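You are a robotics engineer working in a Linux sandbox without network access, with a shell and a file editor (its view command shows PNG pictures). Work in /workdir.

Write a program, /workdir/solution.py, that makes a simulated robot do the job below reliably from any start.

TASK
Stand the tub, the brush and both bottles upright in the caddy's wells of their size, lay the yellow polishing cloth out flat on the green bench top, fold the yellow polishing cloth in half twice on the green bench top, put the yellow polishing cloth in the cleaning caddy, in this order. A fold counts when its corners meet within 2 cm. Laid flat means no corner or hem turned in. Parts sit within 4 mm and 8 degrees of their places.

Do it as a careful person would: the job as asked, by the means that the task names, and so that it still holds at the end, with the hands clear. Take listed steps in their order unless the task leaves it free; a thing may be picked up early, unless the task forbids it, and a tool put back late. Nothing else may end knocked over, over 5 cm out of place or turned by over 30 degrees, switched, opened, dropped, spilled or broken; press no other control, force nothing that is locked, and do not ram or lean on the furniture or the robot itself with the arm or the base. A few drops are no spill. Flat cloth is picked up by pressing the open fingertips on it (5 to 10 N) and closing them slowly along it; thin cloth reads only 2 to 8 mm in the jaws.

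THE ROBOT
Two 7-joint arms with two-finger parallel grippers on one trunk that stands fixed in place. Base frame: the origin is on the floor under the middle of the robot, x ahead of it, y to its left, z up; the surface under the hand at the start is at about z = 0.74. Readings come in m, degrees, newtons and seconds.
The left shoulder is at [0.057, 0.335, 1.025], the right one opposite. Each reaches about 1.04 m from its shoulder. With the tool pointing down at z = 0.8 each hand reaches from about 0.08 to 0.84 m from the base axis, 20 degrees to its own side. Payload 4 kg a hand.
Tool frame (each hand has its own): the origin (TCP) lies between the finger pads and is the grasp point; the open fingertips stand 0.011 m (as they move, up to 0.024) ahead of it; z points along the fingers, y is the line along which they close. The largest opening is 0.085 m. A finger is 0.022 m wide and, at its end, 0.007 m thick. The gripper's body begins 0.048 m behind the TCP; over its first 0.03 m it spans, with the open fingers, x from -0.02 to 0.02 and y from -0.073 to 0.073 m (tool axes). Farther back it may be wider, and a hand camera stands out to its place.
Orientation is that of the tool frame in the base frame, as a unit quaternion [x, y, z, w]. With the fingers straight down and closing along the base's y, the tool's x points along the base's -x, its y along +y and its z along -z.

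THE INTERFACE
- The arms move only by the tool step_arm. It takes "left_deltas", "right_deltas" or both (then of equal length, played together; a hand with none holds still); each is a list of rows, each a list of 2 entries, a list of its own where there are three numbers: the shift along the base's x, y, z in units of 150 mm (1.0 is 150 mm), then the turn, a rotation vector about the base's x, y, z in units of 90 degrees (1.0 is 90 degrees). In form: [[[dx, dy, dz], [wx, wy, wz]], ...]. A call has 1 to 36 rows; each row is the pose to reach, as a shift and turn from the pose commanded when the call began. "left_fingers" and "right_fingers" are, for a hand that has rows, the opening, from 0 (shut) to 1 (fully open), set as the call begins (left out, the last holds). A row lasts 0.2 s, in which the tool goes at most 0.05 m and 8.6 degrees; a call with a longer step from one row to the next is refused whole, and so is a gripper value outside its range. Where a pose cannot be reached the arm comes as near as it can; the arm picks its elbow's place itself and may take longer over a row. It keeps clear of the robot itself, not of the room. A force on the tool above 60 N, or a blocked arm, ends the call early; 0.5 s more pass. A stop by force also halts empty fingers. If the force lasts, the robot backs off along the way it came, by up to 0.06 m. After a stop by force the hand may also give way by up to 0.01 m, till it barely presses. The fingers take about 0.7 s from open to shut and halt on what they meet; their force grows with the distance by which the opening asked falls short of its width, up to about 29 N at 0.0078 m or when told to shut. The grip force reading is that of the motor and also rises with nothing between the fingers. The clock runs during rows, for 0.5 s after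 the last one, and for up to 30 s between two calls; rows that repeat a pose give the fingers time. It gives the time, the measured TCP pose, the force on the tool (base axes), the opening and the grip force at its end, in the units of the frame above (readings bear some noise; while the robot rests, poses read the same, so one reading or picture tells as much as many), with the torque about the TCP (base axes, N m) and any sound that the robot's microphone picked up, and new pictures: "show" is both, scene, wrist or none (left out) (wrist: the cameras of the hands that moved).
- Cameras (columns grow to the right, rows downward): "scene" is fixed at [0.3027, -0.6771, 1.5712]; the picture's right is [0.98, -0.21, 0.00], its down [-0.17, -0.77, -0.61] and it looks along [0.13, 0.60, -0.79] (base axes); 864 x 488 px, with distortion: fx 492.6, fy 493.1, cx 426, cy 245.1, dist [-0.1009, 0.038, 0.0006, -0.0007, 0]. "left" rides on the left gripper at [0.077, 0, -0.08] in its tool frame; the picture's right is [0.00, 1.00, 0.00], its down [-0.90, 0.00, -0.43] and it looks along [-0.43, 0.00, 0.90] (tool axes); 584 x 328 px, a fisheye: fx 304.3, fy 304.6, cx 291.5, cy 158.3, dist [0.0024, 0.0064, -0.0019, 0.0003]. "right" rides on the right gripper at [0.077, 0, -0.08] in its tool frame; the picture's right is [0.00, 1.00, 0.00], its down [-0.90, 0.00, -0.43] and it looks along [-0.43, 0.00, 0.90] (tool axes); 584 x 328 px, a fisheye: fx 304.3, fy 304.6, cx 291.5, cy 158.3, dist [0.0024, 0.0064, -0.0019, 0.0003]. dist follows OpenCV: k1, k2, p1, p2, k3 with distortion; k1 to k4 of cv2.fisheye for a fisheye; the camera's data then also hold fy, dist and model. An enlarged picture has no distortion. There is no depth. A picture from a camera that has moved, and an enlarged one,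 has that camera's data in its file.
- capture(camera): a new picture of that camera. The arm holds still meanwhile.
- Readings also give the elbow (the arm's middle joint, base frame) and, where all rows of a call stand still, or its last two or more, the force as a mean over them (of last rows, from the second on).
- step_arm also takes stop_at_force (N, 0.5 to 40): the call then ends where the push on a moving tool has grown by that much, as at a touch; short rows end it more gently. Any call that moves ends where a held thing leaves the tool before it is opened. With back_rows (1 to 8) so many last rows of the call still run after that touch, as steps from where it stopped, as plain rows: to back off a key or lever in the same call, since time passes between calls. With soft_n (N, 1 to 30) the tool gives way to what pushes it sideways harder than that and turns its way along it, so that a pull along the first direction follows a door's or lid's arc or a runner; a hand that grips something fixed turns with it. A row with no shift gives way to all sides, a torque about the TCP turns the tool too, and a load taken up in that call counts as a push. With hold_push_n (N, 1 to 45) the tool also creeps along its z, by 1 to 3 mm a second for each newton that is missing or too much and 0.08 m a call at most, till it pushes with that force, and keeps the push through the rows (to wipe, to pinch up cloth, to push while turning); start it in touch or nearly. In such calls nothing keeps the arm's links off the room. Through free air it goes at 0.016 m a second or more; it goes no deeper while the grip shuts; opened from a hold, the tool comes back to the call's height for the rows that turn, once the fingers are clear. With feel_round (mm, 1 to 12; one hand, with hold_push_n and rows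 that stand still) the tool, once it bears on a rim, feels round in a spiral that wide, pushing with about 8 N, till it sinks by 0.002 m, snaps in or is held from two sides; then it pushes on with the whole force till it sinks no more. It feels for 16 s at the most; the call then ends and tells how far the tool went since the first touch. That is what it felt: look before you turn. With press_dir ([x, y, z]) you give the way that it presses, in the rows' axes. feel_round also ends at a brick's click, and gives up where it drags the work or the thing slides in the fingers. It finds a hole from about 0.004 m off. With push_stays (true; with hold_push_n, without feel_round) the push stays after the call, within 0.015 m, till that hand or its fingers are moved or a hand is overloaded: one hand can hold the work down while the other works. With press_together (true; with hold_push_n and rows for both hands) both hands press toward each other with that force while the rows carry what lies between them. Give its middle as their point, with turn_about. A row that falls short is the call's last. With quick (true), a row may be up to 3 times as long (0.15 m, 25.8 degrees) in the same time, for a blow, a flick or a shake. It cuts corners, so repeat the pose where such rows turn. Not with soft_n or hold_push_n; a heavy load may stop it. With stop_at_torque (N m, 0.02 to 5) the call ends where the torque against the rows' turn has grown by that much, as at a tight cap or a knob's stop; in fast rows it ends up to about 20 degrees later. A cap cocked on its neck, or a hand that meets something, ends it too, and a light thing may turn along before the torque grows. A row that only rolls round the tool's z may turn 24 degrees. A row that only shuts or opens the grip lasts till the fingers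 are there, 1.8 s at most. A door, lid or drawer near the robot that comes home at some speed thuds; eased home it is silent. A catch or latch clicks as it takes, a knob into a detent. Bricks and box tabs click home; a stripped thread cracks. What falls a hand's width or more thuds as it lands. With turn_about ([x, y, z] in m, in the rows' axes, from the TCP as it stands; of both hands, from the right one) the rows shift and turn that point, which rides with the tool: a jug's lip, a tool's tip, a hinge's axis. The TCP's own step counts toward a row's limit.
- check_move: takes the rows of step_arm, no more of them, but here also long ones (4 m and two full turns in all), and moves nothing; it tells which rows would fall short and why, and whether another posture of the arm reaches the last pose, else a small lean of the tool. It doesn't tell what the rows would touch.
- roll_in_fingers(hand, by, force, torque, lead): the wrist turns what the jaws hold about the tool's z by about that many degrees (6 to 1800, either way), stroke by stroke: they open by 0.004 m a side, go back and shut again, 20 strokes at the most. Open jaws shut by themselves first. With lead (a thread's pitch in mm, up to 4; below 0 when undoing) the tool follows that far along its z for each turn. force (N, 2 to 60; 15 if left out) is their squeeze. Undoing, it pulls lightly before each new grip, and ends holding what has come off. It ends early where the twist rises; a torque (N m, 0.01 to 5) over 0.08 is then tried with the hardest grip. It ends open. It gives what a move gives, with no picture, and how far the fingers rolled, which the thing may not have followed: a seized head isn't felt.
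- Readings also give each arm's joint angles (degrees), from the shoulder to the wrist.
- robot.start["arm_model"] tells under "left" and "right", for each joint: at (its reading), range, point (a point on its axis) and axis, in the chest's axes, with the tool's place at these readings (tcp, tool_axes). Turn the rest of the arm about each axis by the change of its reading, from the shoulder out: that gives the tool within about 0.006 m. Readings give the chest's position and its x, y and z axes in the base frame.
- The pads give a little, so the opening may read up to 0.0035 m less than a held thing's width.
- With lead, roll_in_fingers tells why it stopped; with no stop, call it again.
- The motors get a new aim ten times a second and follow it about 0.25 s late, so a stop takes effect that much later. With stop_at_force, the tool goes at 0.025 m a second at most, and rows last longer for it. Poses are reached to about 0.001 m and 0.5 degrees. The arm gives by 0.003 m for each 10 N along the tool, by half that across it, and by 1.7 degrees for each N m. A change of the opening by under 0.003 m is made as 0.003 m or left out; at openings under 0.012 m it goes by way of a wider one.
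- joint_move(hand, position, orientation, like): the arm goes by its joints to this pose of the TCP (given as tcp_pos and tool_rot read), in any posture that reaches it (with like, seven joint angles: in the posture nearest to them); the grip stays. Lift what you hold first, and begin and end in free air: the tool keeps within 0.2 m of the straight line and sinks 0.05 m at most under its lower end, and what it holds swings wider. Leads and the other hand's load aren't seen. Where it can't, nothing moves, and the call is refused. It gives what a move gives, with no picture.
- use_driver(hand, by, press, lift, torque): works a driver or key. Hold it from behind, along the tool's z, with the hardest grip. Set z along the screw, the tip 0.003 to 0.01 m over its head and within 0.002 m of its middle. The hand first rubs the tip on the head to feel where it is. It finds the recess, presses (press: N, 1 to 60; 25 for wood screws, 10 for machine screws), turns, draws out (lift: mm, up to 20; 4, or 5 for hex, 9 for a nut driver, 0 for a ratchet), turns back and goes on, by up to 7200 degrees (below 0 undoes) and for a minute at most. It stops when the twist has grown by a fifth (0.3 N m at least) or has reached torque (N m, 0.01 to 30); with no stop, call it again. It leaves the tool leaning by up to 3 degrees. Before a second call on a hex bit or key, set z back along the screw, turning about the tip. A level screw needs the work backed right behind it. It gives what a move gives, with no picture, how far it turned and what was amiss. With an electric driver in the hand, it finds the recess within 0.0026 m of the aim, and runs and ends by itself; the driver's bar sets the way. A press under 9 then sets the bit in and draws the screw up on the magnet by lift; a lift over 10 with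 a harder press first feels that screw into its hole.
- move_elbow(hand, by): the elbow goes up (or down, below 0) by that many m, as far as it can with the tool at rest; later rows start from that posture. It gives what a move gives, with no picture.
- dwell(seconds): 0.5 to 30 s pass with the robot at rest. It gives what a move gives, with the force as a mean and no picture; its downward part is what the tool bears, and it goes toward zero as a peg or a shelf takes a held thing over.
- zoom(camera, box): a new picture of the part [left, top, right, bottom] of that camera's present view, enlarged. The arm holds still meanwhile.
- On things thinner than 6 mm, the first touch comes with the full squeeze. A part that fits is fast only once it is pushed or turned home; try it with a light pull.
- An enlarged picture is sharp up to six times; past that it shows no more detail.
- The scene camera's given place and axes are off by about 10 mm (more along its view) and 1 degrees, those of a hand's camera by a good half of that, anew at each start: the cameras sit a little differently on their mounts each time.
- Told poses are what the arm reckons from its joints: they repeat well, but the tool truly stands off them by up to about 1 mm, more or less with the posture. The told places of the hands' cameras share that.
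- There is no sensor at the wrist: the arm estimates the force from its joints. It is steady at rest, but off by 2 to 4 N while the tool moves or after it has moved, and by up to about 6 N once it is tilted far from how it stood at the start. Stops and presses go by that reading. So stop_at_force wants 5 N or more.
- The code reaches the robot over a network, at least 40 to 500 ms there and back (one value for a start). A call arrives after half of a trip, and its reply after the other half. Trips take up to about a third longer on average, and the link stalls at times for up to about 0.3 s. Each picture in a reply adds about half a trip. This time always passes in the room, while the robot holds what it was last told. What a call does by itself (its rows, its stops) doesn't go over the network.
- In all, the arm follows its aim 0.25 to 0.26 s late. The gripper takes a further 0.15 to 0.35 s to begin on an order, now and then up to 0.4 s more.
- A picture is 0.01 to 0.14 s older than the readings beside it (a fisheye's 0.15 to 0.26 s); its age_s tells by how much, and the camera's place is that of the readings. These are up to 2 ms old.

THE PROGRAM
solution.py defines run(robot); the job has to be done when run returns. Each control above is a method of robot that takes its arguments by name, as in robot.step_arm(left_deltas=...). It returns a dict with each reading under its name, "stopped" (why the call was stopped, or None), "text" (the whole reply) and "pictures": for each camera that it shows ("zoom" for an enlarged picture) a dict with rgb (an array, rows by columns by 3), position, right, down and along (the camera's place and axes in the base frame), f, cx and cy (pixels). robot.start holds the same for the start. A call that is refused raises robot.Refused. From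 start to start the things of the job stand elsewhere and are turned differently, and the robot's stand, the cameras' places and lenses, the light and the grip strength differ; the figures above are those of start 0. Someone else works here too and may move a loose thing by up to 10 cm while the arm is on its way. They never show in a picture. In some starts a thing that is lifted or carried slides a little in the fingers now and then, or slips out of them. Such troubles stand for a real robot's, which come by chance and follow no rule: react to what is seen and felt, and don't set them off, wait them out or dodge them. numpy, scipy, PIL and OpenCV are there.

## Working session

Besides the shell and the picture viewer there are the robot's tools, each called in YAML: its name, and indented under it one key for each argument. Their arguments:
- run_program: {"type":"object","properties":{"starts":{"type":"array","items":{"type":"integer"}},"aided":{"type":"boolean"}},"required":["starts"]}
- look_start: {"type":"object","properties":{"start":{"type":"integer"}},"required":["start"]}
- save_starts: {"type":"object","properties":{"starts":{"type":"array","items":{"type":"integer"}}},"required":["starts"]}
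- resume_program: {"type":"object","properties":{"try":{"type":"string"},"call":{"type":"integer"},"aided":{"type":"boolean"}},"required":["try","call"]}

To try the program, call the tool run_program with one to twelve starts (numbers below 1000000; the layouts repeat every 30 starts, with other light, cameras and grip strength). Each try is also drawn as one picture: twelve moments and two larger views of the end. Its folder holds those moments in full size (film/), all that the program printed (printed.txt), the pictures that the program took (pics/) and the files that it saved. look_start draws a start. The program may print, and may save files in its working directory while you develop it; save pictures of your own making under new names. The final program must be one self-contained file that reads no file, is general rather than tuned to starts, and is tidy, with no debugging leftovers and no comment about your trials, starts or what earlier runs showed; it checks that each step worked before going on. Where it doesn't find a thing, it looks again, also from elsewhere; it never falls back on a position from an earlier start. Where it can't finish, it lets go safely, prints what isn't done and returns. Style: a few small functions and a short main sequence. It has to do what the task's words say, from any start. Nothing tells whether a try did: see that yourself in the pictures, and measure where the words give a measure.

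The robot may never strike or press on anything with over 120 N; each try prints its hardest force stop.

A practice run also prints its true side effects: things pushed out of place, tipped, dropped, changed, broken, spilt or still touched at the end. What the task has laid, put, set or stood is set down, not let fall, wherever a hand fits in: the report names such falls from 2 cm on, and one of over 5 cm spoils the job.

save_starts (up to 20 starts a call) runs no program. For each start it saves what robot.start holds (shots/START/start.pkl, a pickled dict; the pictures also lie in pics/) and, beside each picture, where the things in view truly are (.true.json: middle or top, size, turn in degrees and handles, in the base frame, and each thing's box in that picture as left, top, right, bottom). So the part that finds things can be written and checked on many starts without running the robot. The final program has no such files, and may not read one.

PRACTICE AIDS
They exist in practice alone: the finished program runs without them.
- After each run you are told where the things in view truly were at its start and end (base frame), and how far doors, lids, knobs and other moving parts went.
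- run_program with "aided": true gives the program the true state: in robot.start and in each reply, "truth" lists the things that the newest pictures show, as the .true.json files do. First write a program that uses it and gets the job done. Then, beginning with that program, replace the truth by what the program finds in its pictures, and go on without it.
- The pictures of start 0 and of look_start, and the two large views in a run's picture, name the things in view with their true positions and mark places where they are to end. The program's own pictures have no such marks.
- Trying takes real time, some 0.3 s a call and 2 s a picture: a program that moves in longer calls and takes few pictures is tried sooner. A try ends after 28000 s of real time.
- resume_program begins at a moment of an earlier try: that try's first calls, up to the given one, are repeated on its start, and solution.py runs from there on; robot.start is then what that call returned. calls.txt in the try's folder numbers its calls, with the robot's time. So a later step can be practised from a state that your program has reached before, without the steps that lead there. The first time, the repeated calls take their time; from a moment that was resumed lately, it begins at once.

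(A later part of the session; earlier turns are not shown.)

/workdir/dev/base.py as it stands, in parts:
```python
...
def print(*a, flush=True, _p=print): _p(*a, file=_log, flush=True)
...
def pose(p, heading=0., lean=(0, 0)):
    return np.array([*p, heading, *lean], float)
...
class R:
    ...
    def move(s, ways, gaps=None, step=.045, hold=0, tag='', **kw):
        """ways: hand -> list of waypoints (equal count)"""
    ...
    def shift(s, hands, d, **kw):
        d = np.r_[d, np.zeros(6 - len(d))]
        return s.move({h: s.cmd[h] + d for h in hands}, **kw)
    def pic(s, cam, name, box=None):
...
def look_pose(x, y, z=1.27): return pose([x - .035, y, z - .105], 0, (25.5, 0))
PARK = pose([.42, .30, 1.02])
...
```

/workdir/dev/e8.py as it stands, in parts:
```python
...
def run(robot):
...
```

run_program:
  starts: [3,5,6,7,8,9,11,13,24,15,4,23]
  aided: true

```text
start 3: the program ran to its end; ended at 148 s after 53 calls; force stops 0; side effects: none; picture: runs/011_start3/film.png
truly, at the start (base frame, m): cleaning caddy middle [0.553, 0.17, 0.754], turned -91.0 degrees; green swab tub middle [0.357, 0.254, 0.78], turned -90.0 degrees; blue screen spray middle [0.357, 0.124, 0.792], turned -90.0 degrees; red keyboard brush middle [0.357, 0.186, 0.78], turned -90.0 degrees; orange dropper bottle middle [0.358, 0.066, 0.779], turned -90.0 degrees; yellow polishing cloth middle [0.495, -0.237, 0.759], its own corners [[0.562, -0.26, 0.741], [0.572, -0.166, 0.741], [0.405, -0.254, 0.741], [0.491, -0.363, 0.741]], 25% lying open; green bench top top [0.63, -0.255, 0.74], turned -90.0 degrees; cleaning caddy top [0.554, 0.204, 0.744], turned -91.0 degrees; bottle tray middle [0.357, 0.166, 0.744], turned -90.0 degrees
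truly, at the end (base frame, m): cleaning caddy middle [0.553, 0.17, 0.754], turned -91.0 degrees; green swab tub middle [0.357, 0.254, 0.78], turned -90.0 degrees; blue screen spray middle [0.357, 0.124, 0.792], turned -90.0 degrees; red keyboard brush middle [0.357, 0.186, 0.78], turned -90.0 degrees; orange dropper bottle middle [0.358, 0.066, 0.779], turned -90.0 degrees; yellow polishing cloth middle [0.551, 0.216, 0.753], its own corners [[0.64, 0.301, 0.753], [0.668, 0.264, 0.773], [0.586, 0.095, 0.774], [0.641, 0.216, 0.746]], 32% lying open; green bench top top [0.63, -0.255, 0.74], turned -90.0 degrees; cleaning caddy top [0.554, 0.204, 0.744], turned -91.0 degrees; bottle tray middle [0.357, 0.166, 0.744], turned -90.0 degrees

start 5: the program ran to its end; ended at 70 s after 23 calls; force stops 0; side effects: none; picture: runs/011_start5/film.png
truly, at the start (base frame, m): cleaning caddy middle [0.555, 0.17, 0.754], turned -90.0 degrees; green swab tub middle [0.361, 0.256, 0.78], turned -90.0 degrees; blue screen spray middle [0.361, 0.126, 0.792], turned -90.0 degrees; red keyboard brush middle [0.361, 0.188, 0.78], turned -90.0 degrees; orange dropper bottle middle [0.36, 0.068, 0.779], turned -90.0 degrees; yellow polishing cloth middle [0.495, -0.237, 0.759], its own corners [[0.562, -0.26, 0.741], [0.572, -0.166, 0.741], [0.405, -0.254, 0.741], [0.491, -0.363, 0.741]], 25% lying open; green bench top top [0.63, -0.255, 0.74], turned -90.0 degrees; cleaning caddy top [0.555, 0.204, 0.744], turned -90.0 degrees; bottle tray middle [0.361, 0.168, 0.744], turned -90.0 degrees
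truly, at the end (base frame, m): cleaning caddy middle [0.555, 0.17, 0.754], turned -90.0 degrees; green swab tub middle [0.361, 0.256, 0.78], turned -90.0 degrees; blue screen spray middle [0.361, 0.126, 0.792], turned -90.0 degrees; red keyboard brush middle [0.361, 0.188, 0.78], turned -90.0 degrees; orange dropper bottle middle [0.36, 0.068, 0.779], turned -90.0 degrees; yellow polishing cloth middle [0.541, -0.246, 0.743], its own corners [[0.663, -0.075, 0.741], [0.378, -0.104, 0.741], [0.408, -0.411, 0.741], [0.633, -0.378, 0.759]], 87% lying open; green bench top top [0.63, -0.255, 0.74], turned -90.0 degrees; cleaning caddy top [0.555, 0.204, 0.744], turned -90.0 degrees; bottle tray middle [0.361, 0.168, 0.744], turned -90.0 degrees

start 6: the program ran to its end; ended at 148 s after 53 calls; force stops 0; side effects: none; picture: runs/011_start6/film.png
truly, at the start (base frame, m): cleaning caddy middle [0.549, 0.18, 0.754], turned -90.0 degrees; green swab tub middle [0.351, 0.28, 0.78], turned -88.0 degrees; blue screen spray middle [0.355, 0.15, 0.792], turned -88.0 degrees; red keyboard brush middle [0.353, 0.212, 0.78], turned -88.0 degrees; orange dropper bottle middle [0.357, 0.092, 0.779], turned -88.0 degrees; yellow polishing cloth middle [0.495, -0.237, 0.759], its own corners [[0.562, -0.26, 0.741], [0.572, -0.166, 0.741], [0.405, -0.254, 0.741], [0.491, -0.363, 0.741]], 25% lying open; green bench top top [0.63, -0.255, 0.74], turned -90.0 degrees; cleaning caddy top [0.549, 0.214, 0.744], turned -90.0 degrees; bottle tray middle [0.354, 0.192, 0.744], turned -88.0 degrees
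truly, at the end (base frame, m): cleaning caddy middle [0.549, 0.18, 0.754], turned -90.0 degrees; green swab tub middle [0.351, 0.28, 0.78], turned -88.0 degrees; blue screen spray middle [0.355, 0.15, 0.792], turned -88.0 degrees; red keyboard brush middle [0.353, 0.212, 0.78], turned -88.0 degrees; orange dropper bottle middle [0.357, 0.092, 0.779], turned -88.0 degrees; yellow polishing cloth middle [0.569, 0.171, 0.763], its own corners [[0.683, 0.146, 0.741], [0.557, 0.244, 0.753], [0.572, 0.098, 0.78], [0.595, 0.099, 0.775]], 32% lying open; green bench top top [0.63, -0.255, 0.74], turned -90.0 degrees; cleaning caddy top [0.549, 0.214, 0.744], turned -90.0 degrees; bottle tray middle [0.354, 0.192, 0.744], turned -88.0 degrees

start 7: the program ran to its end; ended at 68 s after 23 calls; force stops 0; side effects: none; picture: runs/011_start7/film.png
truly, at the start (base frame, m): cleaning caddy middle [0.44, 0.168, 0.754], turned -88.0 degrees; green swab tub middle [0.268, 0.258, 0.78], turned -90.0 degrees; blue screen spray middle [0.268, 0.128, 0.792], turned -90.0 degrees; red keyboard brush middle [0.268, 0.19, 0.78], turned -90.0 degrees; orange dropper bottle middle [0.268, 0.07, 0.779], turned -90.0 degrees; yellow polishing cloth middle [0.395, -0.237, 0.759], its own corners [[0.462, -0.26, 0.741], [0.472, -0.166, 0.741], [0.305, -0.254, 0.741], [0.391, -0.363, 0.741]], 25% lying open; green bench top top [0.53, -0.255, 0.74], turned -90.0 degrees; cleaning caddy top [0.439, 0.202, 0.744], turned -88.0 degrees; bottle tray middle [0.268, 0.17, 0.744], turned -90.0 degrees
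truly, at the end (base frame, m): cleaning caddy middle [0.44, 0.168, 0.754], turned -88.0 degrees; green swab tub middle [0.268, 0.258, 0.78], turned -90.0 degrees; blue screen spray middle [0.268, 0.128, 0.792], turned -90.0 degrees; red keyboard brush middle [0.268, 0.19, 0.78], turned -90.0 degrees; orange dropper bottle middle [0.268, 0.07, 0.779], turned -90.0 degrees; yellow polishing cloth middle [0.455, -0.254, 0.743], its own corners [[0.635, -0.141, 0.741], [0.337, -0.074, 0.741], [0.387, -0.359, 0.741], [0.564, -0.418, 0.741]], 88% lying open; green bench top top [0.53, -0.255, 0.74], turned -90.0 degrees; cleaning caddy top [0.439, 0.202, 0.744], turned -88.0 degrees; bottle tray middle [0.268, 0.17, 0.744], turned -90.0 degrees

start 8: the program ran to its end; ended at 59 s after 23 calls; force stops 0; side effects: none; picture: runs/011_start8/film.png
truly, at the start (base frame, m): cleaning caddy middle [0.6, 0.162, 0.754], turned -90.0 degrees; green swab tub middle [0.403, 0.246, 0.78], turned -90.0 degrees; blue screen spray middle [0.404, 0.116, 0.792], turned -90.0 degrees; red keyboard brush middle [0.404, 0.178, 0.78], turned -90.0 degrees; orange dropper bottle middle [0.405, 0.058, 0.779], turned -90.0 degrees; yellow polishing cloth middle [0.545, -0.237, 0.759], its own corners [[0.612, -0.26, 0.741], [0.622, -0.166, 0.741], [0.455, -0.254, 0.741], [0.541, -0.363, 0.741]], 25% lying open; green bench top top [0.68, -0.255, 0.74], turned -90.0 degrees; cleaning caddy top [0.6, 0.196, 0.744], turned -90.0 degrees; bottle tray middle [0.404, 0.158, 0.744], turned -90.0 degrees
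truly, at the end (base frame, m): cleaning caddy middle [0.6, 0.162, 0.754], turned -90.0 degrees; green swab tub middle [0.403, 0.246, 0.78], turned -90.0 degrees; blue screen spray middle [0.404, 0.116, 0.792], turned -90.0 degrees; red keyboard brush middle [0.404, 0.178, 0.78], turned -90.0 degrees; orange dropper bottle middle [0.405, 0.058, 0.779], turned -90.0 degrees; yellow polishing cloth middle [0.508, -0.25, 0.743], its own corners [[0.681, -0.12, 0.741], [0.374, -0.078, 0.744], [0.434, -0.364, 0.741], [0.631, -0.401, 0.741]], 89% lying open; green bench top top [0.68, -0.255, 0.74], turned -90.0 degrees; cleaning caddy top [0.6, 0.196, 0.744], turned -90.0 degrees; bottle tray middle [0.404, 0.158, 0.744], turned -90.0 degrees

start 9: the program ran to its end; ended at 68 s after 23 calls; force stops 0; side effects: none; picture: runs/011_start9/film.png
truly, at the start (base frame, m): cleaning caddy middle [0.502, 0.157, 0.754], turned -88.0 degrees; green swab tub middle [0.311, 0.287, 0.78], turned -88.0 degrees; blue screen spray middle [0.315, 0.157, 0.792], turned -88.0 degrees; red keyboard brush middle [0.313, 0.219, 0.78], turned -88.0 degrees; orange dropper bottle middle [0.317, 0.099, 0.779], turned -88.0 degrees; yellow polishing cloth middle [0.445, -0.237, 0.759], its own corners [[0.512, -0.26, 0.741], [0.522, -0.166, 0.741], [0.355, -0.254, 0.741], [0.441, -0.363, 0.741]], 25% lying open; green bench top top [0.58, -0.255, 0.74], turned -90.0 degrees; cleaning caddy top [0.501, 0.191, 0.744], turned -88.0 degrees; bottle tray middle [0.314, 0.199, 0.744], turned -88.0 degrees
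truly, at the end (base frame, m): cleaning caddy middle [0.502, 0.157, 0.754], turned -88.0 degrees; green swab tub middle [0.311, 0.287, 0.78], turned -88.0 degrees; blue screen spray middle [0.315, 0.157, 0.792], turned -88.0 degrees; red keyboard brush middle [0.313, 0.219, 0.78], turned -88.0 degrees; orange dropper bottle middle [0.317, 0.099, 0.779], turned -88.0 degrees; yellow polishing cloth middle [0.417, -0.182, 0.742], its own corners [[0.363, -0.032, 0.743], [0.561, -0.027, 0.749], [0.56, -0.337, 0.741], [0.338, -0.337, 0.743]], 81% lying open; green bench top top [0.58, -0.255, 0.74], turned -90.0 degrees; cleaning caddy top [0.501, 0.191, 0.744], turned -88.0 degrees; bottle tray middle [0.314, 0.199, 0.744], turned -88.0 degrees

start 11: the program ran to its end; ended at 143 s after 53 calls; force stops 0; side effects: none; picture: runs/011_start11/film.png
truly, at the start (base frame, m): cleaning caddy middle [0.555, 0.22, 0.754], turned -90.0 degrees; green swab tub middle [0.363, 0.331, 0.78], turned -90.0 degrees; blue screen spray middle [0.362, 0.201, 0.792], turned -90.0 degrees; red keyboard brush middle [0.363, 0.263, 0.78], turned -90.0 degrees; orange dropper bottle middle [0.362, 0.143, 0.779], turned -90.0 degrees; yellow polishing cloth middle [0.495, -0.187, 0.759], its own corners [[0.562, -0.21, 0.741], [0.572, -0.116, 0.741], [0.405, -0.204, 0.741], [0.491, -0.313, 0.741]], 25% lying open; green bench top top [0.63, -0.205, 0.74], turned -90.0 degrees; cleaning caddy top [0.555, 0.254, 0.744], turned -90.0 degrees; bottle tray middle [0.362, 0.243, 0.744], turned -90.0 degrees
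truly, at the end (base frame, m): cleaning caddy middle [0.555, 0.22, 0.754], turned -90.0 degrees; green swab tub middle [0.363, 0.331, 0.78], turned -90.0 degrees; blue screen spray middle [0.362, 0.201, 0.792], turned -90.0 degrees; red keyboard brush middle [0.363, 0.263, 0.78], turned -90.0 degrees; orange dropper bottle middle [0.362, 0.143, 0.779], turned -90.0 degrees; yellow polishing cloth middle [0.561, 0.211, 0.762], its own corners [[0.674, 0.308, 0.753], [0.609, 0.162, 0.745], [0.574, 0.124, 0.77], [0.608, 0.147, 0.76]], 30% lying open; green bench top top [0.63, -0.205, 0.74], turned -90.0 degrees; cleaning caddy top [0.555, 0.254, 0.744], turned -90.0 degrees; bottle tray middle [0.362, 0.243, 0.744], turned -90.0 degrees

start 13: the program ran to its end; ended at 147 s after 53 calls; force stops 0; side effects: none; picture: runs/011_start13/film.png
truly, at the start (base frame, m): cleaning caddy middle [0.495, 0.158, 0.754], turned -91.0 degrees; green swab tub middle [0.308, 0.288, 0.78], turned -90.0 degrees; blue screen spray middle [0.309, 0.158, 0.792], turned -90.0 degrees; red keyboard brush middle [0.308, 0.22, 0.78], turned -90.0 degrees; orange dropper bottle middle [0.309, 0.1, 0.779], turned -90.0 degrees; yellow polishing cloth middle [0.445, -0.237, 0.759], its own corners [[0.512, -0.26, 0.741], [0.522, -0.166, 0.741], [0.355, -0.254, 0.741], [0.441, -0.363, 0.741]], 25% lying open; green bench top top [0.58, -0.255, 0.74], turned -90.0 degrees; cleaning caddy top [0.496, 0.192, 0.744], turned -91.0 degrees; bottle tray middle [0.308, 0.2, 0.744], turned -90.0 degrees
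truly, at the end (base frame, m): cleaning caddy middle [0.495, 0.158, 0.754], turned -91.0 degrees; green swab tub middle [0.308, 0.288, 0.78], turned -90.0 degrees; blue screen spray middle [0.309, 0.158, 0.792], turned -90.0 degrees; red keyboard brush middle [0.308, 0.22, 0.78], turned -90.0 degrees; orange dropper bottle middle [0.309, 0.1, 0.779], turned -90.0 degrees; yellow polishing cloth middle [0.469, 0.18, 0.749], its own corners [[0.547, 0.107, 0.748], [0.545, 0.117, 0.747], [0.538, 0.119, 0.745], [0.546, 0.112, 0.756]], 26% lying open; green bench top top [0.58, -0.255, 0.74], turned -90.0 degrees; cleaning caddy top [0.496, 0.192, 0.744], turned -91.0 degrees; bottle tray middle [0.308, 0.2, 0.744], turned -90.0 degrees

start 24: the program ran to its end; ended at 140 s after 53 calls; force stops 0; side effects: none; picture: runs/011_start24/film.png
truly, at the start (base frame, m): cleaning caddy middle [0.54, 0.059, 0.754], turned -89.0 degrees; green swab tub middle [0.352, 0.177, 0.78], turned -89.0 degrees; blue screen spray middle [0.354, 0.047, 0.792], turned -89.0 degrees; red keyboard brush middle [0.353, 0.109, 0.78], turned -89.0 degrees; orange dropper bottle middle [0.355, -0.011, 0.779], turned -89.0 degrees; yellow polishing cloth middle [0.495, -0.337, 0.759], its own corners [[0.562, -0.36, 0.741], [0.572, -0.266, 0.741], [0.405, -0.354, 0.741], [0.491, -0.463, 0.741]], 25% lying open; green bench top top [0.63, -0.355, 0.74], turned -90.0 degrees; cleaning caddy top [0.54, 0.093, 0.744], turned -89.0 degrees; bottle tray middle [0.353, 0.089, 0.744], turned -89.0 degrees
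truly, at the end (base frame, m): cleaning caddy middle [0.54, 0.059, 0.754], turned -89.0 degrees; green swab tub middle [0.352, 0.177, 0.78], turned -89.0 degrees; blue screen spray middle [0.354, 0.047, 0.792], turned -89.0 degrees; red keyboard brush middle [0.353, 0.109, 0.78], turned -89.0 degrees; orange dropper bottle middle [0.355, -0.011, 0.779], turned -89.0 degrees; yellow polishing cloth middle [0.544, 0.041, 0.761], its own corners [[0.622, 0.117, 0.745], [0.576, 0.104, 0.745], [0.611, -0.053, 0.769], [0.636, -0.02, 0.769]], 25% lying open; green bench top top [0.63, -0.355, 0.74], turned -90.0 degrees; cleaning caddy top [0.54, 0.093, 0.744], turned -89.0 degrees; bottle tray middle [0.353, 0.089, 0.744], turned -89.0 degrees

start 15: the program ran to its end; ended at 73 s after 23 calls; force stops 0; side effects: none; picture: runs/011_start15/film.png
truly, at the start (base frame, m): cleaning caddy middle [0.499, 0.114, 0.754], turned -90.0 degrees; green swab tub middle [0.324, 0.199, 0.78], turned -91.0 degrees; blue screen spray middle [0.32, 0.069, 0.792], turned -91.0 degrees; red keyboard brush middle [0.322, 0.131, 0.78], turned -91.0 degrees; orange dropper bottle middle [0.319, 0.011, 0.779], turned -91.0 degrees; yellow polishing cloth middle [0.445, -0.287, 0.759], its own corners [[0.512, -0.31, 0.741], [0.522, -0.216, 0.741], [0.355, -0.304, 0.741], [0.441, -0.413, 0.741]], 25% lying open; green bench top top [0.58, -0.305, 0.74], turned -90.0 degrees; cleaning caddy top [0.5, 0.148, 0.744], turned -90.0 degrees; bottle tray middle [0.321, 0.111, 0.744], turned -91.0 degrees
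truly, at the end (base frame, m): cleaning caddy middle [0.499, 0.114, 0.754], turned -90.0 degrees; green swab tub middle [0.324, 0.199, 0.78], turned -91.0 degrees; blue screen spray middle [0.32, 0.069, 0.792], turned -91.0 degrees; red keyboard brush middle [0.322, 0.131, 0.78], turned -91.0 degrees; orange dropper bottle middle [0.319, 0.011, 0.779], turned -91.0 degrees; yellow polishing cloth middle [0.456, -0.381, 0.749], its own corners [[0.421, -0.413, 0.741], [0.423, -0.311, 0.745], [0.354, -0.434, 0.755], [0.64, -0.419, 0.741]], 42% lying open; green bench top top [0.58, -0.305, 0.74], turned -90.0 degrees; cleaning caddy top [0.5, 0.148, 0.744], turned -90.0 degrees; bottle tray middle [0.321, 0.111, 0.744], turned -91.0 degrees

start 4: the program ran to its end; ended at 140 s after 53 calls; force stops 0; side effects: none; picture: runs/011_start4/film.png
truly, at the start (base frame, m): cleaning caddy middle [0.44, 0.063, 0.754], turned -92.0 degrees; green swab tub middle [0.258, 0.167, 0.78], turned -92.0 degrees; blue screen spray middle [0.252, 0.037, 0.792], turned -92.0 degrees; red keyboard brush middle [0.255, 0.099, 0.78], turned -92.0 degrees; orange dropper bottle middle [0.25, -0.021, 0.779], turned -92.0 degrees; yellow polishing cloth middle [0.395, -0.337, 0.759], its own corners [[0.462, -0.36, 0.741], [0.472, -0.266, 0.741], [0.305, -0.354, 0.741], [0.391, -0.463, 0.741]], 25% lying open; green bench top top [0.53, -0.355, 0.74], turned -90.0 degrees; cleaning caddy top [0.441, 0.097, 0.744], turned -92.0 degrees; bottle tray middle [0.254, 0.079, 0.744], turned -92.0 degrees
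truly, at the end (base frame, m): cleaning caddy middle [0.417, 0.129, 0.754], turned -92.0 degrees; green swab tub middle [0.258, 0.167, 0.78], turned -92.0 degrees; blue screen spray middle [0.252, 0.037, 0.792], turned -92.0 degrees; red keyboard brush middle [0.255, 0.099, 0.78], turned -92.0 degrees; orange dropper bottle middle [0.25, -0.021, 0.779], turned -92.0 degrees; yellow polishing cloth middle [0.478, 0.038, 0.774], its own corners [[0.476, 0.116, 0.76], [0.514, 0.075, 0.771], [0.515, -0.037, 0.744], [0.54, -0.032, 0.741]], 23% lying open; green bench top top [0.53, -0.355, 0.74], turned -90.0 degrees; cleaning caddy top [0.419, 0.163, 0.744], turned -92.0 degrees; bottle tray middle [0.254, 0.079, 0.744], turned -92.0 degrees

start 23: the program ran to its end; ended at 69 s after 23 calls; force stops 0; side effects: none; picture: runs/011_start23/film.png
truly, at the start (base frame, m): cleaning caddy middle [0.505, 0.27, 0.754], turned -90.0 degrees; green swab tub middle [0.331, 0.367, 0.78], turned -91.0 degrees; blue screen spray middle [0.329, 0.237, 0.792], turned -91.0 degrees; red keyboard brush middle [0.33, 0.299, 0.78], turned -91.0 degrees; orange dropper bottle middle [0.327, 0.179, 0.779], turned -91.0 degrees; yellow polishing cloth middle [0.445, -0.137, 0.759], its own corners [[0.512, -0.16, 0.741], [0.522, -0.066, 0.741], [0.355, -0.154, 0.741], [0.441, -0.263, 0.741]], 25% lying open; green bench top top [0.58, -0.155, 0.74], turned -90.0 degrees; cleaning caddy top [0.505, 0.304, 0.744], turned -90.0 degrees; bottle tray middle [0.33, 0.279, 0.744], turned -91.0 degrees
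truly, at the end (base frame, m): cleaning caddy middle [0.505, 0.27, 0.754], turned -90.0 degrees; green swab tub middle [0.331, 0.367, 0.78], turned -91.0 degrees; blue screen spray middle [0.329, 0.237, 0.792], turned -91.0 degrees; red keyboard brush middle [0.33, 0.299, 0.78], turned -91.0 degrees; orange dropper bottle middle [0.327, 0.179, 0.779], turned -91.0 degrees; yellow polishing cloth middle [0.513, -0.112, 0.742], its own corners [[0.62, 0.048, 0.741], [0.362, 0.043, 0.741], [0.362, -0.27, 0.741], [0.592, -0.26, 0.741]], 87% lying open; green bench top top [0.58, -0.155, 0.74], turned -90.0 degrees; cleaning caddy top [0.505, 0.304, 0.744], turned -90.0 degrees; bottle tray middle [0.33, 0.279, 0.744], turned -91.0 degrees
```

```bash
cd /workdir; for s in 3 5 6 7 8 9 11 13 24 15 4 23; do echo "== $s"; grep -h "RESULT\|SHORT" runs/011_start$s/log.txt | cut -c8-200; done; python3 - <<'E'
import subprocess
fs=[f'runs/011_start{s}/flat.pkl' for s in (3,5,6,7,8,9,11,13,24,15,4,23)]
open('dev/crop.py','w').write('''import sys,cv2,numpy as np,pickle,os
# usage: crop.py out cols size files...  (crops round the yellow blob)
out,cols,w=sys.argv[1],int(sys.argv[2]),int(sys.argv[3]); ims=[]
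for f in sys.argv[4:]:
    if not os.path.exists(f): continue
    d=pickle.load(open(f,'rb')); im=d.get('pic',d)['rgb'][:,:,::-1].copy()
    hsv=cv2.cvtColor(im,cv2.COLOR_BGR2HSV); m=((hsv[...,0]>14)&(hsv[...,0]<33)&(hsv[...,1]>150)&(hsv[...,2]>70)).astype(np.uint8)
    n,l,st,_=cv2.connectedComponentsWithStats(m)
    if n>1:
        x,y,a,b,_=st[1+np.argmax(st[1:,4])]; s=int(max(a,b)*1.2)+8
        im=cv2.getRectSubPix(im,(s,s),(x+a/2,y+b/2))
    im=cv2.resize(im,(w,w),interpolation=cv2.INTER_AREA if im.shape[0]>w else cv2.INTER_CUBIC)
    cv2.putText(im,f.split('start')[-1][:-4],(4,14),0,.5,(0,0,255),1); ims.append(im)
while len(ims)%cols: ims.append(ims[0]*0)
cv2.imwrite(out,np.vstack([np.hstack(ims[i:i+cols]) for i in range(0,len(ims),cols)]))
''')
subprocess.run(['python3','dev/crop.py','pics/v.png','4','270',*fs])
E
```

```text
== 3
pass1 0.88
pass2 (0, 0.04, -0.006, 1, 0, 0.04) 0.99 0.755 [0.755 0.744 0.741 0.753]
fold1 0.04 [ 0.007 -0.001  0.013] [-0.001  0.004 -0.001] 0.754
fold2 0.04 [ 0.0168  0.026  -0.0005  0.0178  0.024   0.0015 -0.0112 -0.029  -0.0005 -0.0232 -0.021  -0.0005] 0.769
end [ 0.0062  0.082  -0.0085  0.0343  0.045   0.0115 -0.0478 -0.124   0.0125  0.0072 -0.003  -0.0155] 0.785
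== 5
eft [ 0.53  -0.111  1.1    0.    15.     0.   ]
pass1 0.83
pass2 (0, 0.036, -0.004, 0, 0, 0.05) 0.87 0.765 [0.741 0.741 0.741 0.759]
== 6
pass1 0.85
pass2 (0, 0.04, -0.008, 0, 0, 0.06) 0.98 0.749 [0.741 0.741 0.741 0.741]
fold1 0.06 [ 0.005 -0.02   0.   ] [ 0.003 -0.007  0.001] 0.757
fold2 0.06 [ 0.036  0.033  0.003 -0.015  0.07  -0.003 -0.026 -0.056  0.001  0.005 -0.047 -0.001] 0.77
end [ 0.0813 -0.0008 -0.0212 -0.0447  0.0973 -0.0092 -0.0298 -0.0487  0.0178 -0.0068 -0.0477  0.0128] 0.796
== 7
pass1 0.83
pass2 (90, 0.036, -0.004, 0, 0, 0.04) 0.88 0.76 [0.741 0.741 0.741 0.741]
== 8
pass1 0.84
pass2 (90, 0.04, -0.008, 0, 0, 0.05) 0.89 0.761 [0.741 0.744 0.741 0.741]
== 9
pass1 0.87
ight [ 0.35   -0.3593  0.775  -4.0131  0.      0.    ]
eft [ 0.3481 -0.0471  0.7718 -4.0131  0.2955 -1.3868]
ight [ 0.3503 -0.4061  0.7697 -3.7839 -0.5578  0.4772]
pass2 (90, 0.036, -0.004, 1, 0, 0.06) 0.81 0.76 [0.743 0.749 0.741 0.743]
== 11
pass1 0.87
eft [  0.6657   0.0069   0.7695 -49.1343  -0.1905  -0.4166]
pass2 (45, 0.04, 0.0, 0, 0, 0.04) 0.95 0.756 [0.741 0.741 0.741 0.741]
fold1 0.04 [-0.001 -0.005  0.   ] [-0.017  0.006  0.012] 0.76
fold2 0.04 [ 0.0365  0.0575  0.0045 -0.0045  0.0335  0.0025 -0.0335 -0.0535 -0.0035  0.0015 -0.0375 -0.0035] 0.797
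end [ 0.0578  0.1227 -0.004  -0.0072 -0.0232 -0.012  -0.0423 -0.0612  0.013  -0.0082 -0.0383  0.003 ] 0.788
== 13
pass1 0.85
eft [  0.63    -0.0833   0.775  -53.4888   0.       0.    ]
pass2 (45, 0.04, -0.004, 0, 0, 0.05) 0.99 0.751 [0.741 0.743 0.741 0.741]
fold1 0.05 [ 0.002 -0.003  0.001] [-0.003  0.001  0.008] 0.755
fold2 0.05 [ 0.0092 -0.0075 -0.0015  0.0022  0.0095 -0.0025 -0.0188  0.0015 -0.0025  0.0072 -0.0035  0.0065] 0.769
end [ 0.003  -0.0067 -0.001   0.001   0.0033 -0.002  -0.006   0.0053 -0.004   0.002  -0.0017  0.007 ] 0.777
== 24
pass1 0.86
pass2 (45, 0.04, 0, 1, 0, 0.05) 0.96 0.758 [0.741 0.742 0.741 0.741]
fold1 0.05 [ 0.017 -0.035  0.   ] [0.011 0.007 0.   ] 0.756
fold2 0.05 [ 0.0325  0.1125  0.0005 -0.0225  0.0915 -0.0005 -0.0155 -0.1105  0.0005  0.0055 -0.0935 -0.0005] 0.776
end [ 0.0108  0.08   -0.012  -0.0353  0.067  -0.012  -0.0002 -0.09    0.012   0.0248 -0.057   0.012 ] 0.79
== 15
pass1 0.82
pass2 (90, 0.036, 0.005, 0, 1, 0.04) 0.42 0.767 [0.741 0.745 0.755 0.741]
== 4
pass1 0.83
pass2 (90, 0.045, 0.005, 0, 1, 0.05) 0.96 0.757 [0.741 0.745 0.741 0.741]
eft [ 0.3548 -0.3301  0.769  -0.5673  9.9995 -0.099 ]
ight [ 0.634  -0.3329  0.769  -0.5673  0.      0.    ]
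fold1 0.05 [-0.008  0.312  0.004] [-0.008 -0.298  0.   ] 0.754
fold2 0.05 [ 0.0048  0.0828  0.     -0.0032  0.0828  0.     -0.0292 -0.0872  0.      0.0278 -0.0782  0.    ] 0.781
ight [  0.369    0.0368   0.786  -89.7482   0.       0.    ]
ight [  0.3742   0.0387   0.935  -89.8379   0.9713   0.8117]
end [-0.0353  0.0855  0.006   0.0028  0.0445  0.017   0.0038 -0.0675 -0.01    0.0288 -0.0625 -0.013 ] 0.804
== 23
pass1 0.78
pass2 (0, 0.045, 0.005, 0, 1, 0.06) 0.87 0.762 [0.741 0.741 0.741 0.741]
```

View /workdir/pics/v.png

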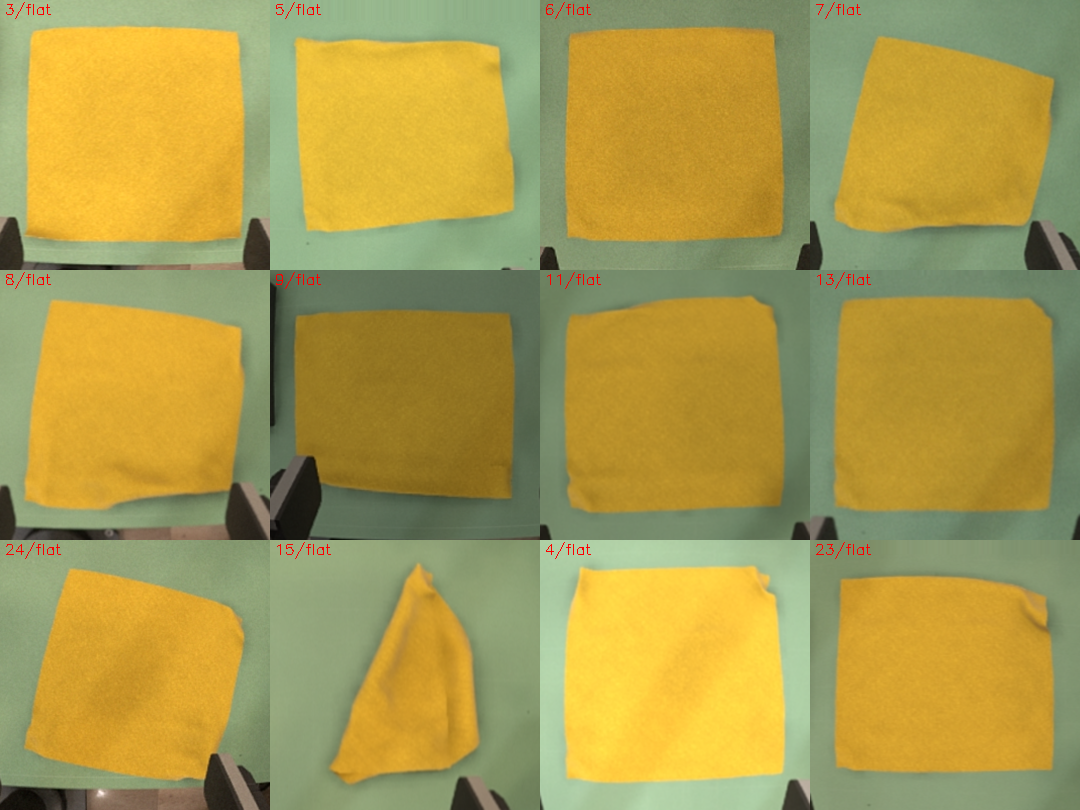

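```bash
cd /workdir; python3 dev/crop.py pics/v.png 5 230 $(for s in 3 6 11 13 24; do echo runs/011_start$s/{f1a,fold1,f2a,fold2,end}.pkl; done); grep -A2 "shut\|lift stop" runs/011_start3/log.txt | cut -c1-150 | tail -32
```

```text
[  45.4s t=23.1] shut stop=None 
      l: [0.552, -0.1756, 0.7666] a [-68.   0.   0.] F[0.3, -0.4, 8.2] gap 0.0029 gf 27.1 q [41, 73, -19, 32, 19, 76, 16] 
      r: [0.4171, -0.2323, 0.767] a [-27.   0.   1.] F[1.3, 1.1, 7.5] gap 0.0124 gf 27.3 q [9, 36, -8, 121, 11, 23, -52]
[  66.0s t=26.5] lift stop=None 
      l: [0.5289, -0.1105, 1.0942] a [ 0. 15. -0.] F[1.1, -1.1, 1.1] gap 0.0029 gf 26.8 q [47, 42, -5, 39, 14, 90, -49] 
      r: [0.529, -0.3124, 1.098] a [-0. 15. -1.] F[-1.0, -0.2, 0.7] gap 0.012 gf 27.2 q [-8, 11, -13, 86, 5, 68, -6]
--
[ 132.5s t=48.1] shut stop=None 
      l: [0.5848, -0.1033, 0.7654] a [-101.    0.   -0.] F[-0.7, -1.2, 5.8] gap 0.0024 gf 26.9 q [33, 69, -20, 44, 20, 70, 53] 
      r: [0.5327, -0.3788, 0.7654] a [79. -0. -0.] F[-1.6, 0.2, 6.9] gap 0.0024 gf 26.7 q [-16, 45, -16, 100, 18, 38, 69]
--
[ 230.6s t=77.9] shut stop=None 
      l: [0.3371, -0.2127, 0.7653] a [-0.  0. -0.] F[2.0, -2.3, 7.0] gap 0.004 gf 3.1 q [60, 57, -6, 69, 6, 54, -67] 
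      r: [0.6152, -0.213, 0.7656] a [-0.  0.  0.] F[-0.4, -0.5, 7.1] gap 0.0029 gf 10.0 q [-8, 59, -39, 78, 41, 56, -40]
[ 245.8s t=80.7] lift stop=None 
      l: [0.3451, -0.2641, 0.945] a [ -0.  -0. -19.] F[1.6, -0.5, 0.9] gap 0.0024 gf 27.2 q [54, 41, -12, 69, -2, 53, -60] 
      r: [0.623, -0.2663, 0.9454] a [ -1.  -0. -20.] F[-0.2, 2.4, 0.3] gap 0.0029 gf 9.8 q [0, 48, -36, 63, 43, 88, -36]
--
[ 323.1s t=103.3] shut stop=None 
      l: [0.4829, -0.0631, 0.766] a [90.  0. -0.] F[-0.2, 0.7, 7.0] gap 0.004 gf 26.5 q [50, 53, 13, 78, -14, 50, -123] 
      r: [0.482, -0.1842, 0.7668] a [-90.   0.   0.] F[-0.5, -0.4, 7.0] gap 0.0029 gf 5.2 q [3, 44, -24, 106, 29, 36, -135]
[ 348.2s t=106.9] lift stop=None 
      l: [0.594, -0.0744, 0.9459] a [90. 20.  0.] F[0.8, -1.4, 2.5] gap 0.004 gf 27.3 q [54, 44, 22, 64, -3, 58, -128] 
      r: [0.5945, -0.197, 0.9468] a [-90.  20.   0.] F[-0.7, -0.3, 1.8] gap 0.0029 gf 4.8 q [-2, 29, -28, 95, 30, 44, -130]
--
[ 437.9s t=130.1] shut stop=None 
      l: [0.3954, -0.0507, 0.7656] a [90.  0. -1.] F[0.5, -1.1, 6.5] gap 0.004 gf 9.9 q [56, 46, 12, 94, -14, 40, -127] 
      r: [0.3958, -0.1697, 0.7678] a [-90.   0.   0.] F[1.2, 1.0, 6.2] gap 0.0024 gf 2.7 q [9, 39, -23, 120, 32, 27, -147]
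```

View /workdir/pics/v.png

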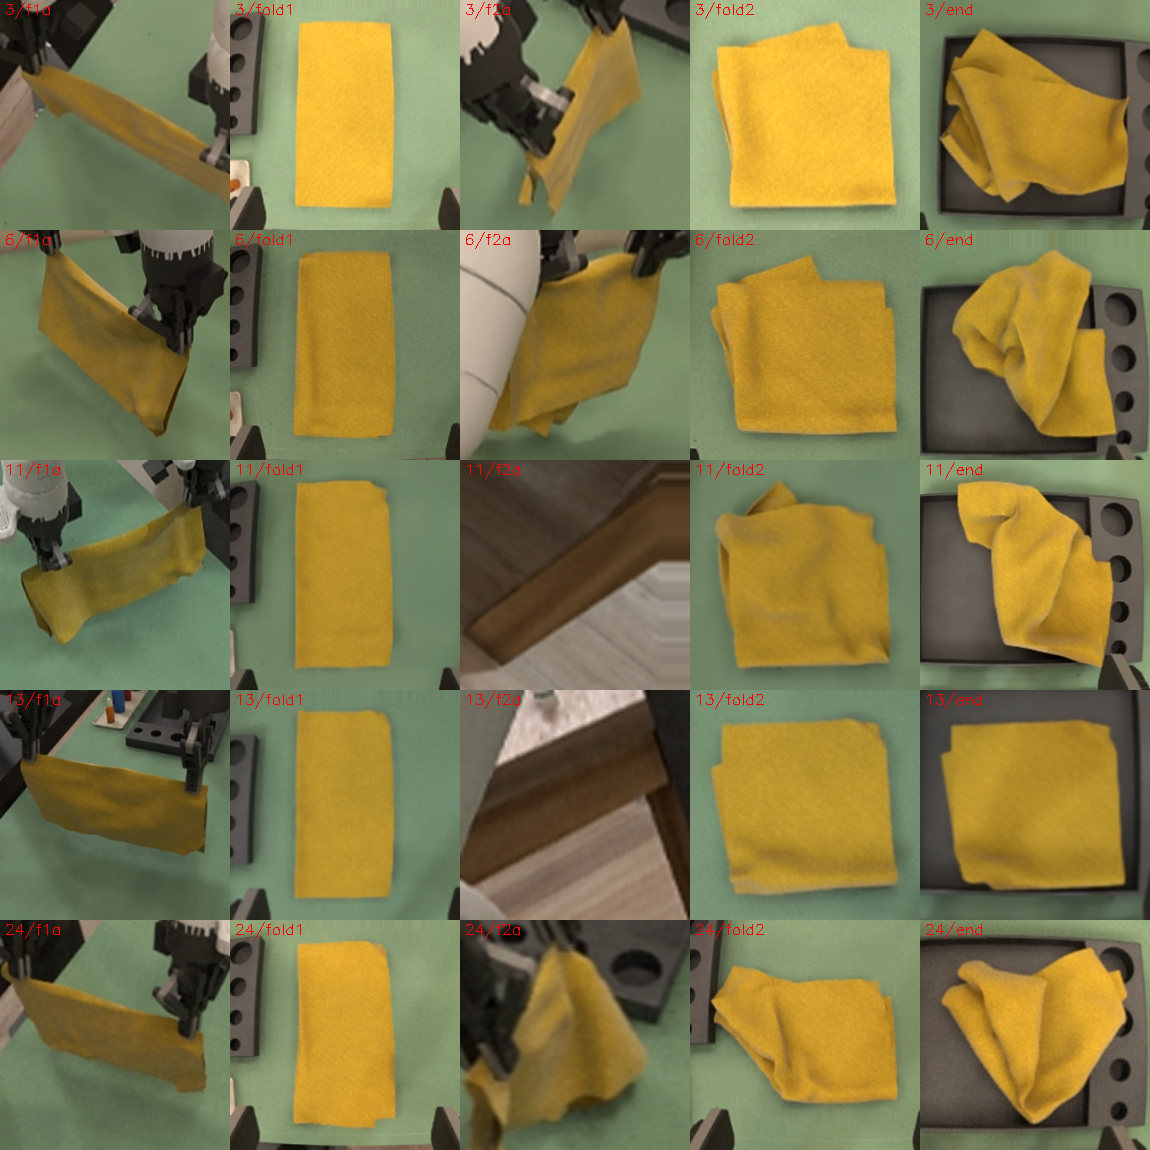

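```bash
cd /workdir; for s in 3 6 11 13 24; do echo == $s; grep -A2 "shut\|lift stop\|carry stop" runs/011_start$s/log.txt | grep -v '^--' | sed -E 's/ a \[.*\] F/ F/; s/q \[.*//; s/F\[[^]]*\]//; s/\[ *[0-9.]+s //; s/stop=None//' | paste - - - | tr -s ' \t' ' ' | tail -6; done; sed -n 18,60p runs/011_start3/calls.txt | cut -c1-140
```

```text
== 3
t=77.9] shut l: [0.3371, -0.2127, 0.7653] gap 0.004 gf 3.1 r: [0.6152, -0.213, 0.7656] gap 0.0029 gf 10.0 
t=80.7] lift l: [0.3451, -0.2641, 0.945] gap 0.0024 gf 27.2 r: [0.623, -0.2663, 0.9454] gap 0.0029 gf 9.8 
t=103.3] shut l: [0.4829, -0.0631, 0.766] gap 0.004 gf 26.5 r: [0.482, -0.1842, 0.7668] gap 0.0029 gf 5.2 
t=106.9] lift l: [0.594, -0.0744, 0.9459] gap 0.004 gf 27.3 r: [0.5945, -0.197, 0.9468] gap 0.0029 gf 4.8 
t=130.1] shut l: [0.3954, -0.0507, 0.7656] gap 0.004 gf 9.9 r: [0.3958, -0.1697, 0.7678] gap 0.0024 gf 2.7 
t=136.3] carry l: [0.6389, 0.2644, 0.946] gap 0.0019 gf 4.1 r: [0.6378, 0.1435, 0.9469] gap 0.0024 gf 3.5 
== 6
t=80.7] shut l: [0.3619, -0.2019, 0.7658] gap 0.0032 gf 6.1 r: [0.6427, -0.2008, 0.766] gap 0.0032 gf 20.0 
t=84.3] lift l: [0.3424, -0.2547, 0.9426] gap 0.0032 gf 5.7 r: [0.6254, -0.2564, 0.9456] gap 0.0026 gf 19.8 
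t=104.3] shut l: [0.4848, -0.0489, 0.7663] gap 0.0112 gf 19.1 r: [0.4817, -0.1679, 0.7667] gap 0.0125 gf 18.7 
t=107.9] lift l: [0.5947, -0.065, 0.9436] gap 0.0102 gf 18.5 r: [0.5942, -0.1856, 0.9461] gap 0.0122 gf 19.2 
t=130.6] shut l: [0.3836, -0.0218, 0.7641] gap 0.0 gf 16.3 r: [0.3808, -0.1424, 0.7669] gap 0.0029 gf 4.3 
t=136.7] carry l: [0.6317, 0.276, 0.9456] gap 0.0 gf 16.5 r: [0.6343, 0.1531, 0.9481] gap 0.0026 gf 2.9 
== 11
t=78.0] shut l: [0.3668, -0.1637, 0.7657] gap 0.0029 gf 6.8 r: [0.6222, -0.1573, 0.7656] gap 0.0036 gf 3.6 
t=81.0] lift l: [0.3573, -0.2151, 0.9443] gap 0.0029 gf 6.2 r: [0.6104, -0.2155, 0.943] gap 0.0019 gf 22.9 
t=98.5] shut l: [0.4868, -0.0113, 0.7661] gap 0.0043 gf 23.5 r: [0.4927, -0.1295, 0.7666] gap 0.0024 gf 23.1 
t=101.7] lift l: [0.5948, -0.0248, 0.9448] gap 0.004 gf 23.0 r: [0.5927, -0.1457, 0.9446] gap 0.0019 gf 22.7 
t=125.1] shut l: [0.3872, 0.019, 0.7638] gap 0.0 gf 17.9 r: [0.3863, -0.1003, 0.7663] gap 0.0036 gf 5.2 
t=131.3] carry l: [0.6397, 0.315, 0.9468] gap 0.0 gf 18.4 r: [0.6395, 0.1929, 0.9465] gap 0.0032 gf 4.6 
== 13
t=81.9] shut l: [0.3613, -0.222, 0.7661] gap 0.0028 gf 9.1 r: [0.6358, -0.2238, 0.7654] gap 0.0028 gf 7.4 
t=84.8] lift l: [0.3465, -0.2758, 0.9415] gap 0.0028 gf 9.5 r: [0.6213, -0.2781, 0.945] gap 0.0028 gf 7.2 
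t=106.0] shut l: [0.4849, -0.0744, 0.767] gap 0.0032 gf 5.2 r: [0.487, -0.1946, 0.7667] gap 0.0053 gf 22.9 
t=109.3] lift l: [0.5941, -0.087, 0.9447] gap 0.0028 gf 4.4 r: [0.5935, -0.2086, 0.946] gap 0.0049 gf 23.3 
t=129.0] shut l: [0.3748, -0.0793, 0.7672] gap 0.0035 gf 22.6 r: [0.3753, -0.1989, 0.768] gap 0.0053 gf 22.9 
t=135.4] carry l: [0.5809, 0.2542, 0.9449] gap 0.0032 gf 22.7 r: [0.5801, 0.1319, 0.9474] gap 0.0049 gf 22.8 
== 24
t=76.2] shut l: [0.3413, -0.3364, 0.7667] gap 0.0028 gf 5.3 r: [0.5903, -0.4003, 0.7656] gap 0.0044 gf 2.6 
t=79.2] lift l: [0.3551, -0.3763, 0.943] gap 0.0024 gf 4.7 r: [0.6123, -0.3759, 0.946] gap 0.0024 gf 22.9 
t=100.7] shut l: [0.4769, -0.1708, 0.7658] gap 0.0048 gf 2.4 r: [0.4765, -0.2909, 0.7665] gap 0.0124 gf 21.3 
t=104.7] lift l: [0.5929, -0.1841, 0.9435] gap 0.0024 gf 22.2 r: [0.5937, -0.3076, 0.9473] gap 0.012 gf 21.2 
t=124.0] shut l: [0.3792, -0.0869, 0.7637] gap 0.0 gf 16.5 r: [0.3784, -0.2091, 0.7673] gap 0.0112 gf 22.9 
t=129.7] carry l: [0.6245, 0.1549, 0.9459] gap 0.0 gf 17.0 r: [0.6247, 0.0312, 0.9465] gap 0.0108 gf 22.0 
18 56.9 s capture
19 58.5 s step_arm
20 60.1 s step_arm
21 61.5 s step_arm
22 65.9 s step_arm
23 66.1 s capture
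24 70.7 s step_arm
25 72.2 s step_arm
26 77.9 s step_arm
27 80.7 s step_arm
28 80.9 s capture
29 84.8 s step_arm
30 86.2 s step_arm
31 87.9 s step_arm
32 91.1 s step_arm
33 91.2 s capture
34 96.3 s step_arm
35 97.7 s step_arm
36 103.3 s step_arm
37 106.9 s step_arm
38 107.0 s capture
39 111.2 s step_arm
40 112.6 s step_arm
41 115.0 s step_arm
42 118.5 s step_arm
43 118.7 s capture
44 123.0 s step_arm
45 124.5 s step_arm
46 130.1 s step_arm
47 136.3 s step_arm
48 136.5 s capture
49 140.6 s step_arm
50 142.0 s step_arm
51 143.9 s step_arm
52 147.5 s step_arm
53 147.7 s capture
```

```bash
cd /workdir
cat > dev/e9.py <<'E'
def run(robot):
    r = R(robot); n = int(os.path.basename(os.getcwd())[:3]); rng = np.random.default_rng(n)
    r.pic('right', 'a'); C = np.array(r.cloth['own_corners'])[:, :2]; o = np.argsort(C[:, 0]); a, b = C[o[:2]].mean(0), C[o[2:]].mean(0)
    for k in range(7):
        push = [4, 7, 12, 20, 30][(n + k) % 5]; fast = (k + n // 5) % 2; P = {}; q = {}
        for h, f in (('left', .22), ('right', .78)):
            g = rng.choice([.036, .044, .052, .06]); e = rng.choice([.003, .008, .014, .025]); lean = rng.choice([0, 0, 15, -15])
            p = a + (b - a) * (f + rng.uniform(-.06, .06)) + [0, e]; P[h] = (g, e, lean)
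            q[h] = pose([p[0], p[1] - .024 * np.sin(np.radians(lean)), .772], -90, (0, lean))
        up = np.array([0, 0, 1, 0, 0, 0.])
        r.move({h: [q[h] + (.12 if k == 0 else .035) * up, q[h] + .02 * up, q[h]] for h in q}, {h: P[h][0] for h in q})
        r.shift(q, [0], hold=3, hold_push_n=push, press_dir=[0, 0, -1])
        if fast: r.shift(q, [0], gaps={h: 0 for h in q})
        else: r.shift(q, [0], gaps={h: 0 for h in q}, hold_push_n=push, press_dir=[0, 0, -1])
        r.shift(q, [0, 0, .004], gaps={h: 0 for h in q})
        for h in q: print('RESULT', h[0], 'push', push, 'fast', fast, 'gap %.3f edge %.3f lean %3d' % P[h], '->', r.last[h + '_finger_gap'])
        r.shift(q, [0], hold=1, hold_push_n=push, press_dir=[0, 0, -1])
        r.shift(q, [0], gaps={h: P[h][0] for h in q}, hold_push_n=push, press_dir=[0, 0, -1])
        r.shift(q, [0, 0, .04])
    r.move({'left': PARK, 'right': look_pose(.44, -.13, 1.15)}, gaps={'right': .085}); r.pic('right', 'b')
E
cat dev/base.py dev/e9.py > solution.py
```

```text
(no output)
```

resume_program:
  try: "011_start3"
  call: 33
  aided: true

```text
start 3: the program ran to its end; ended at 194 s after 52 calls; force stops 0; side effects: none; picture: runs/012_start3/film.png
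truly, at the start (base frame, m): cleaning caddy middle [0.553, 0.17, 0.754], turned -91.0 degrees; green swab tub middle [0.357, 0.254, 0.78], turned -90.0 degrees; blue screen spray middle [0.357, 0.124, 0.792], turned -90.0 degrees; red keyboard brush middle [0.357, 0.186, 0.78], turned -90.0 degrees; orange dropper bottle middle [0.358, 0.066, 0.779], turned -90.0 degrees; yellow polishing cloth middle [0.495, -0.237, 0.759], its own corners [[0.562, -0.26, 0.741], [0.572, -0.166, 0.741], [0.405, -0.254, 0.741], [0.491, -0.363, 0.741]], 25% lying open; green bench top top [0.63, -0.255, 0.74], turned -90.0 degrees; cleaning caddy top [0.554, 0.204, 0.744], turned -91.0 degrees; bottle tray middle [0.357, 0.166, 0.744], turned -90.0 degrees
truly, at the end (base frame, m): cleaning caddy middle [0.553, 0.17, 0.754], turned -91.0 degrees; green swab tub middle [0.357, 0.254, 0.78], turned -90.0 degrees; blue screen spray middle [0.357, 0.124, 0.792], turned -90.0 degrees; red keyboard brush middle [0.357, 0.186, 0.78], turned -90.0 degrees; orange dropper bottle middle [0.358, 0.066, 0.779], turned -90.0 degrees; yellow polishing cloth middle [0.479, -0.148, 0.743], its own corners [[0.343, -0.23, 0.741], [0.618, -0.229, 0.741], [0.619, -0.229, 0.744], [0.346, -0.225, 0.759]], 47% lying open; green bench top top [0.63, -0.255, 0.74], turned -90.0 degrees; cleaning caddy top [0.554, 0.204, 0.744], turned -91.0 degrees; bottle tray middle [0.357, 0.166, 0.744], turned -90.0 degrees
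```

```bash
cd /workdir; grep -h RESULT runs/012*/log.txt; tail -1 runs/012*/calls.txt
```

```text
RESULT l push 12 fast 0 gap 0.052 edge 0.008 lean -15 -> 0.0019
RESULT r push 12 fast 0 gap 0.060 edge 0.003 lean   0 -> 0.0053
RESULT l push 20 fast 1 gap 0.044 edge 0.003 lean -15 -> 0.0024
RESULT r push 20 fast 1 gap 0.052 edge 0.003 lean -15 -> 0.0036
RESULT l push 30 fast 0 gap 0.060 edge 0.003 lean   0 -> 0.0032
RESULT r push 30 fast 0 gap 0.052 edge 0.014 lean   0 -> 0.0048
RESULT l push 4 fast 1 gap 0.044 edge 0.008 lean -15 -> 0.0053
RESULT r push 4 fast 1 gap 0.044 edge 0.003 lean   0 -> 0.0043
RESULT l push 7 fast 0 gap 0.052 edge 0.014 lean  15 -> 0.004
RESULT r push 7 fast 0 gap 0.060 edge 0.025 lean -15 -> 0.0036
RESULT l push 12 fast 1 gap 0.060 edge 0.025 lean   0 -> 0.0043
RESULT r push 12 fast 1 gap 0.052 edge 0.025 lean   0 -> 0.0032
RESULT l push 20 fast 0 gap 0.060 edge 0.025 lean -15 -> 0.0065
RESULT r push 20 fast 0 gap 0.052 edge 0.014 lean   0 -> 0.0053
85 194.3 s capture
```

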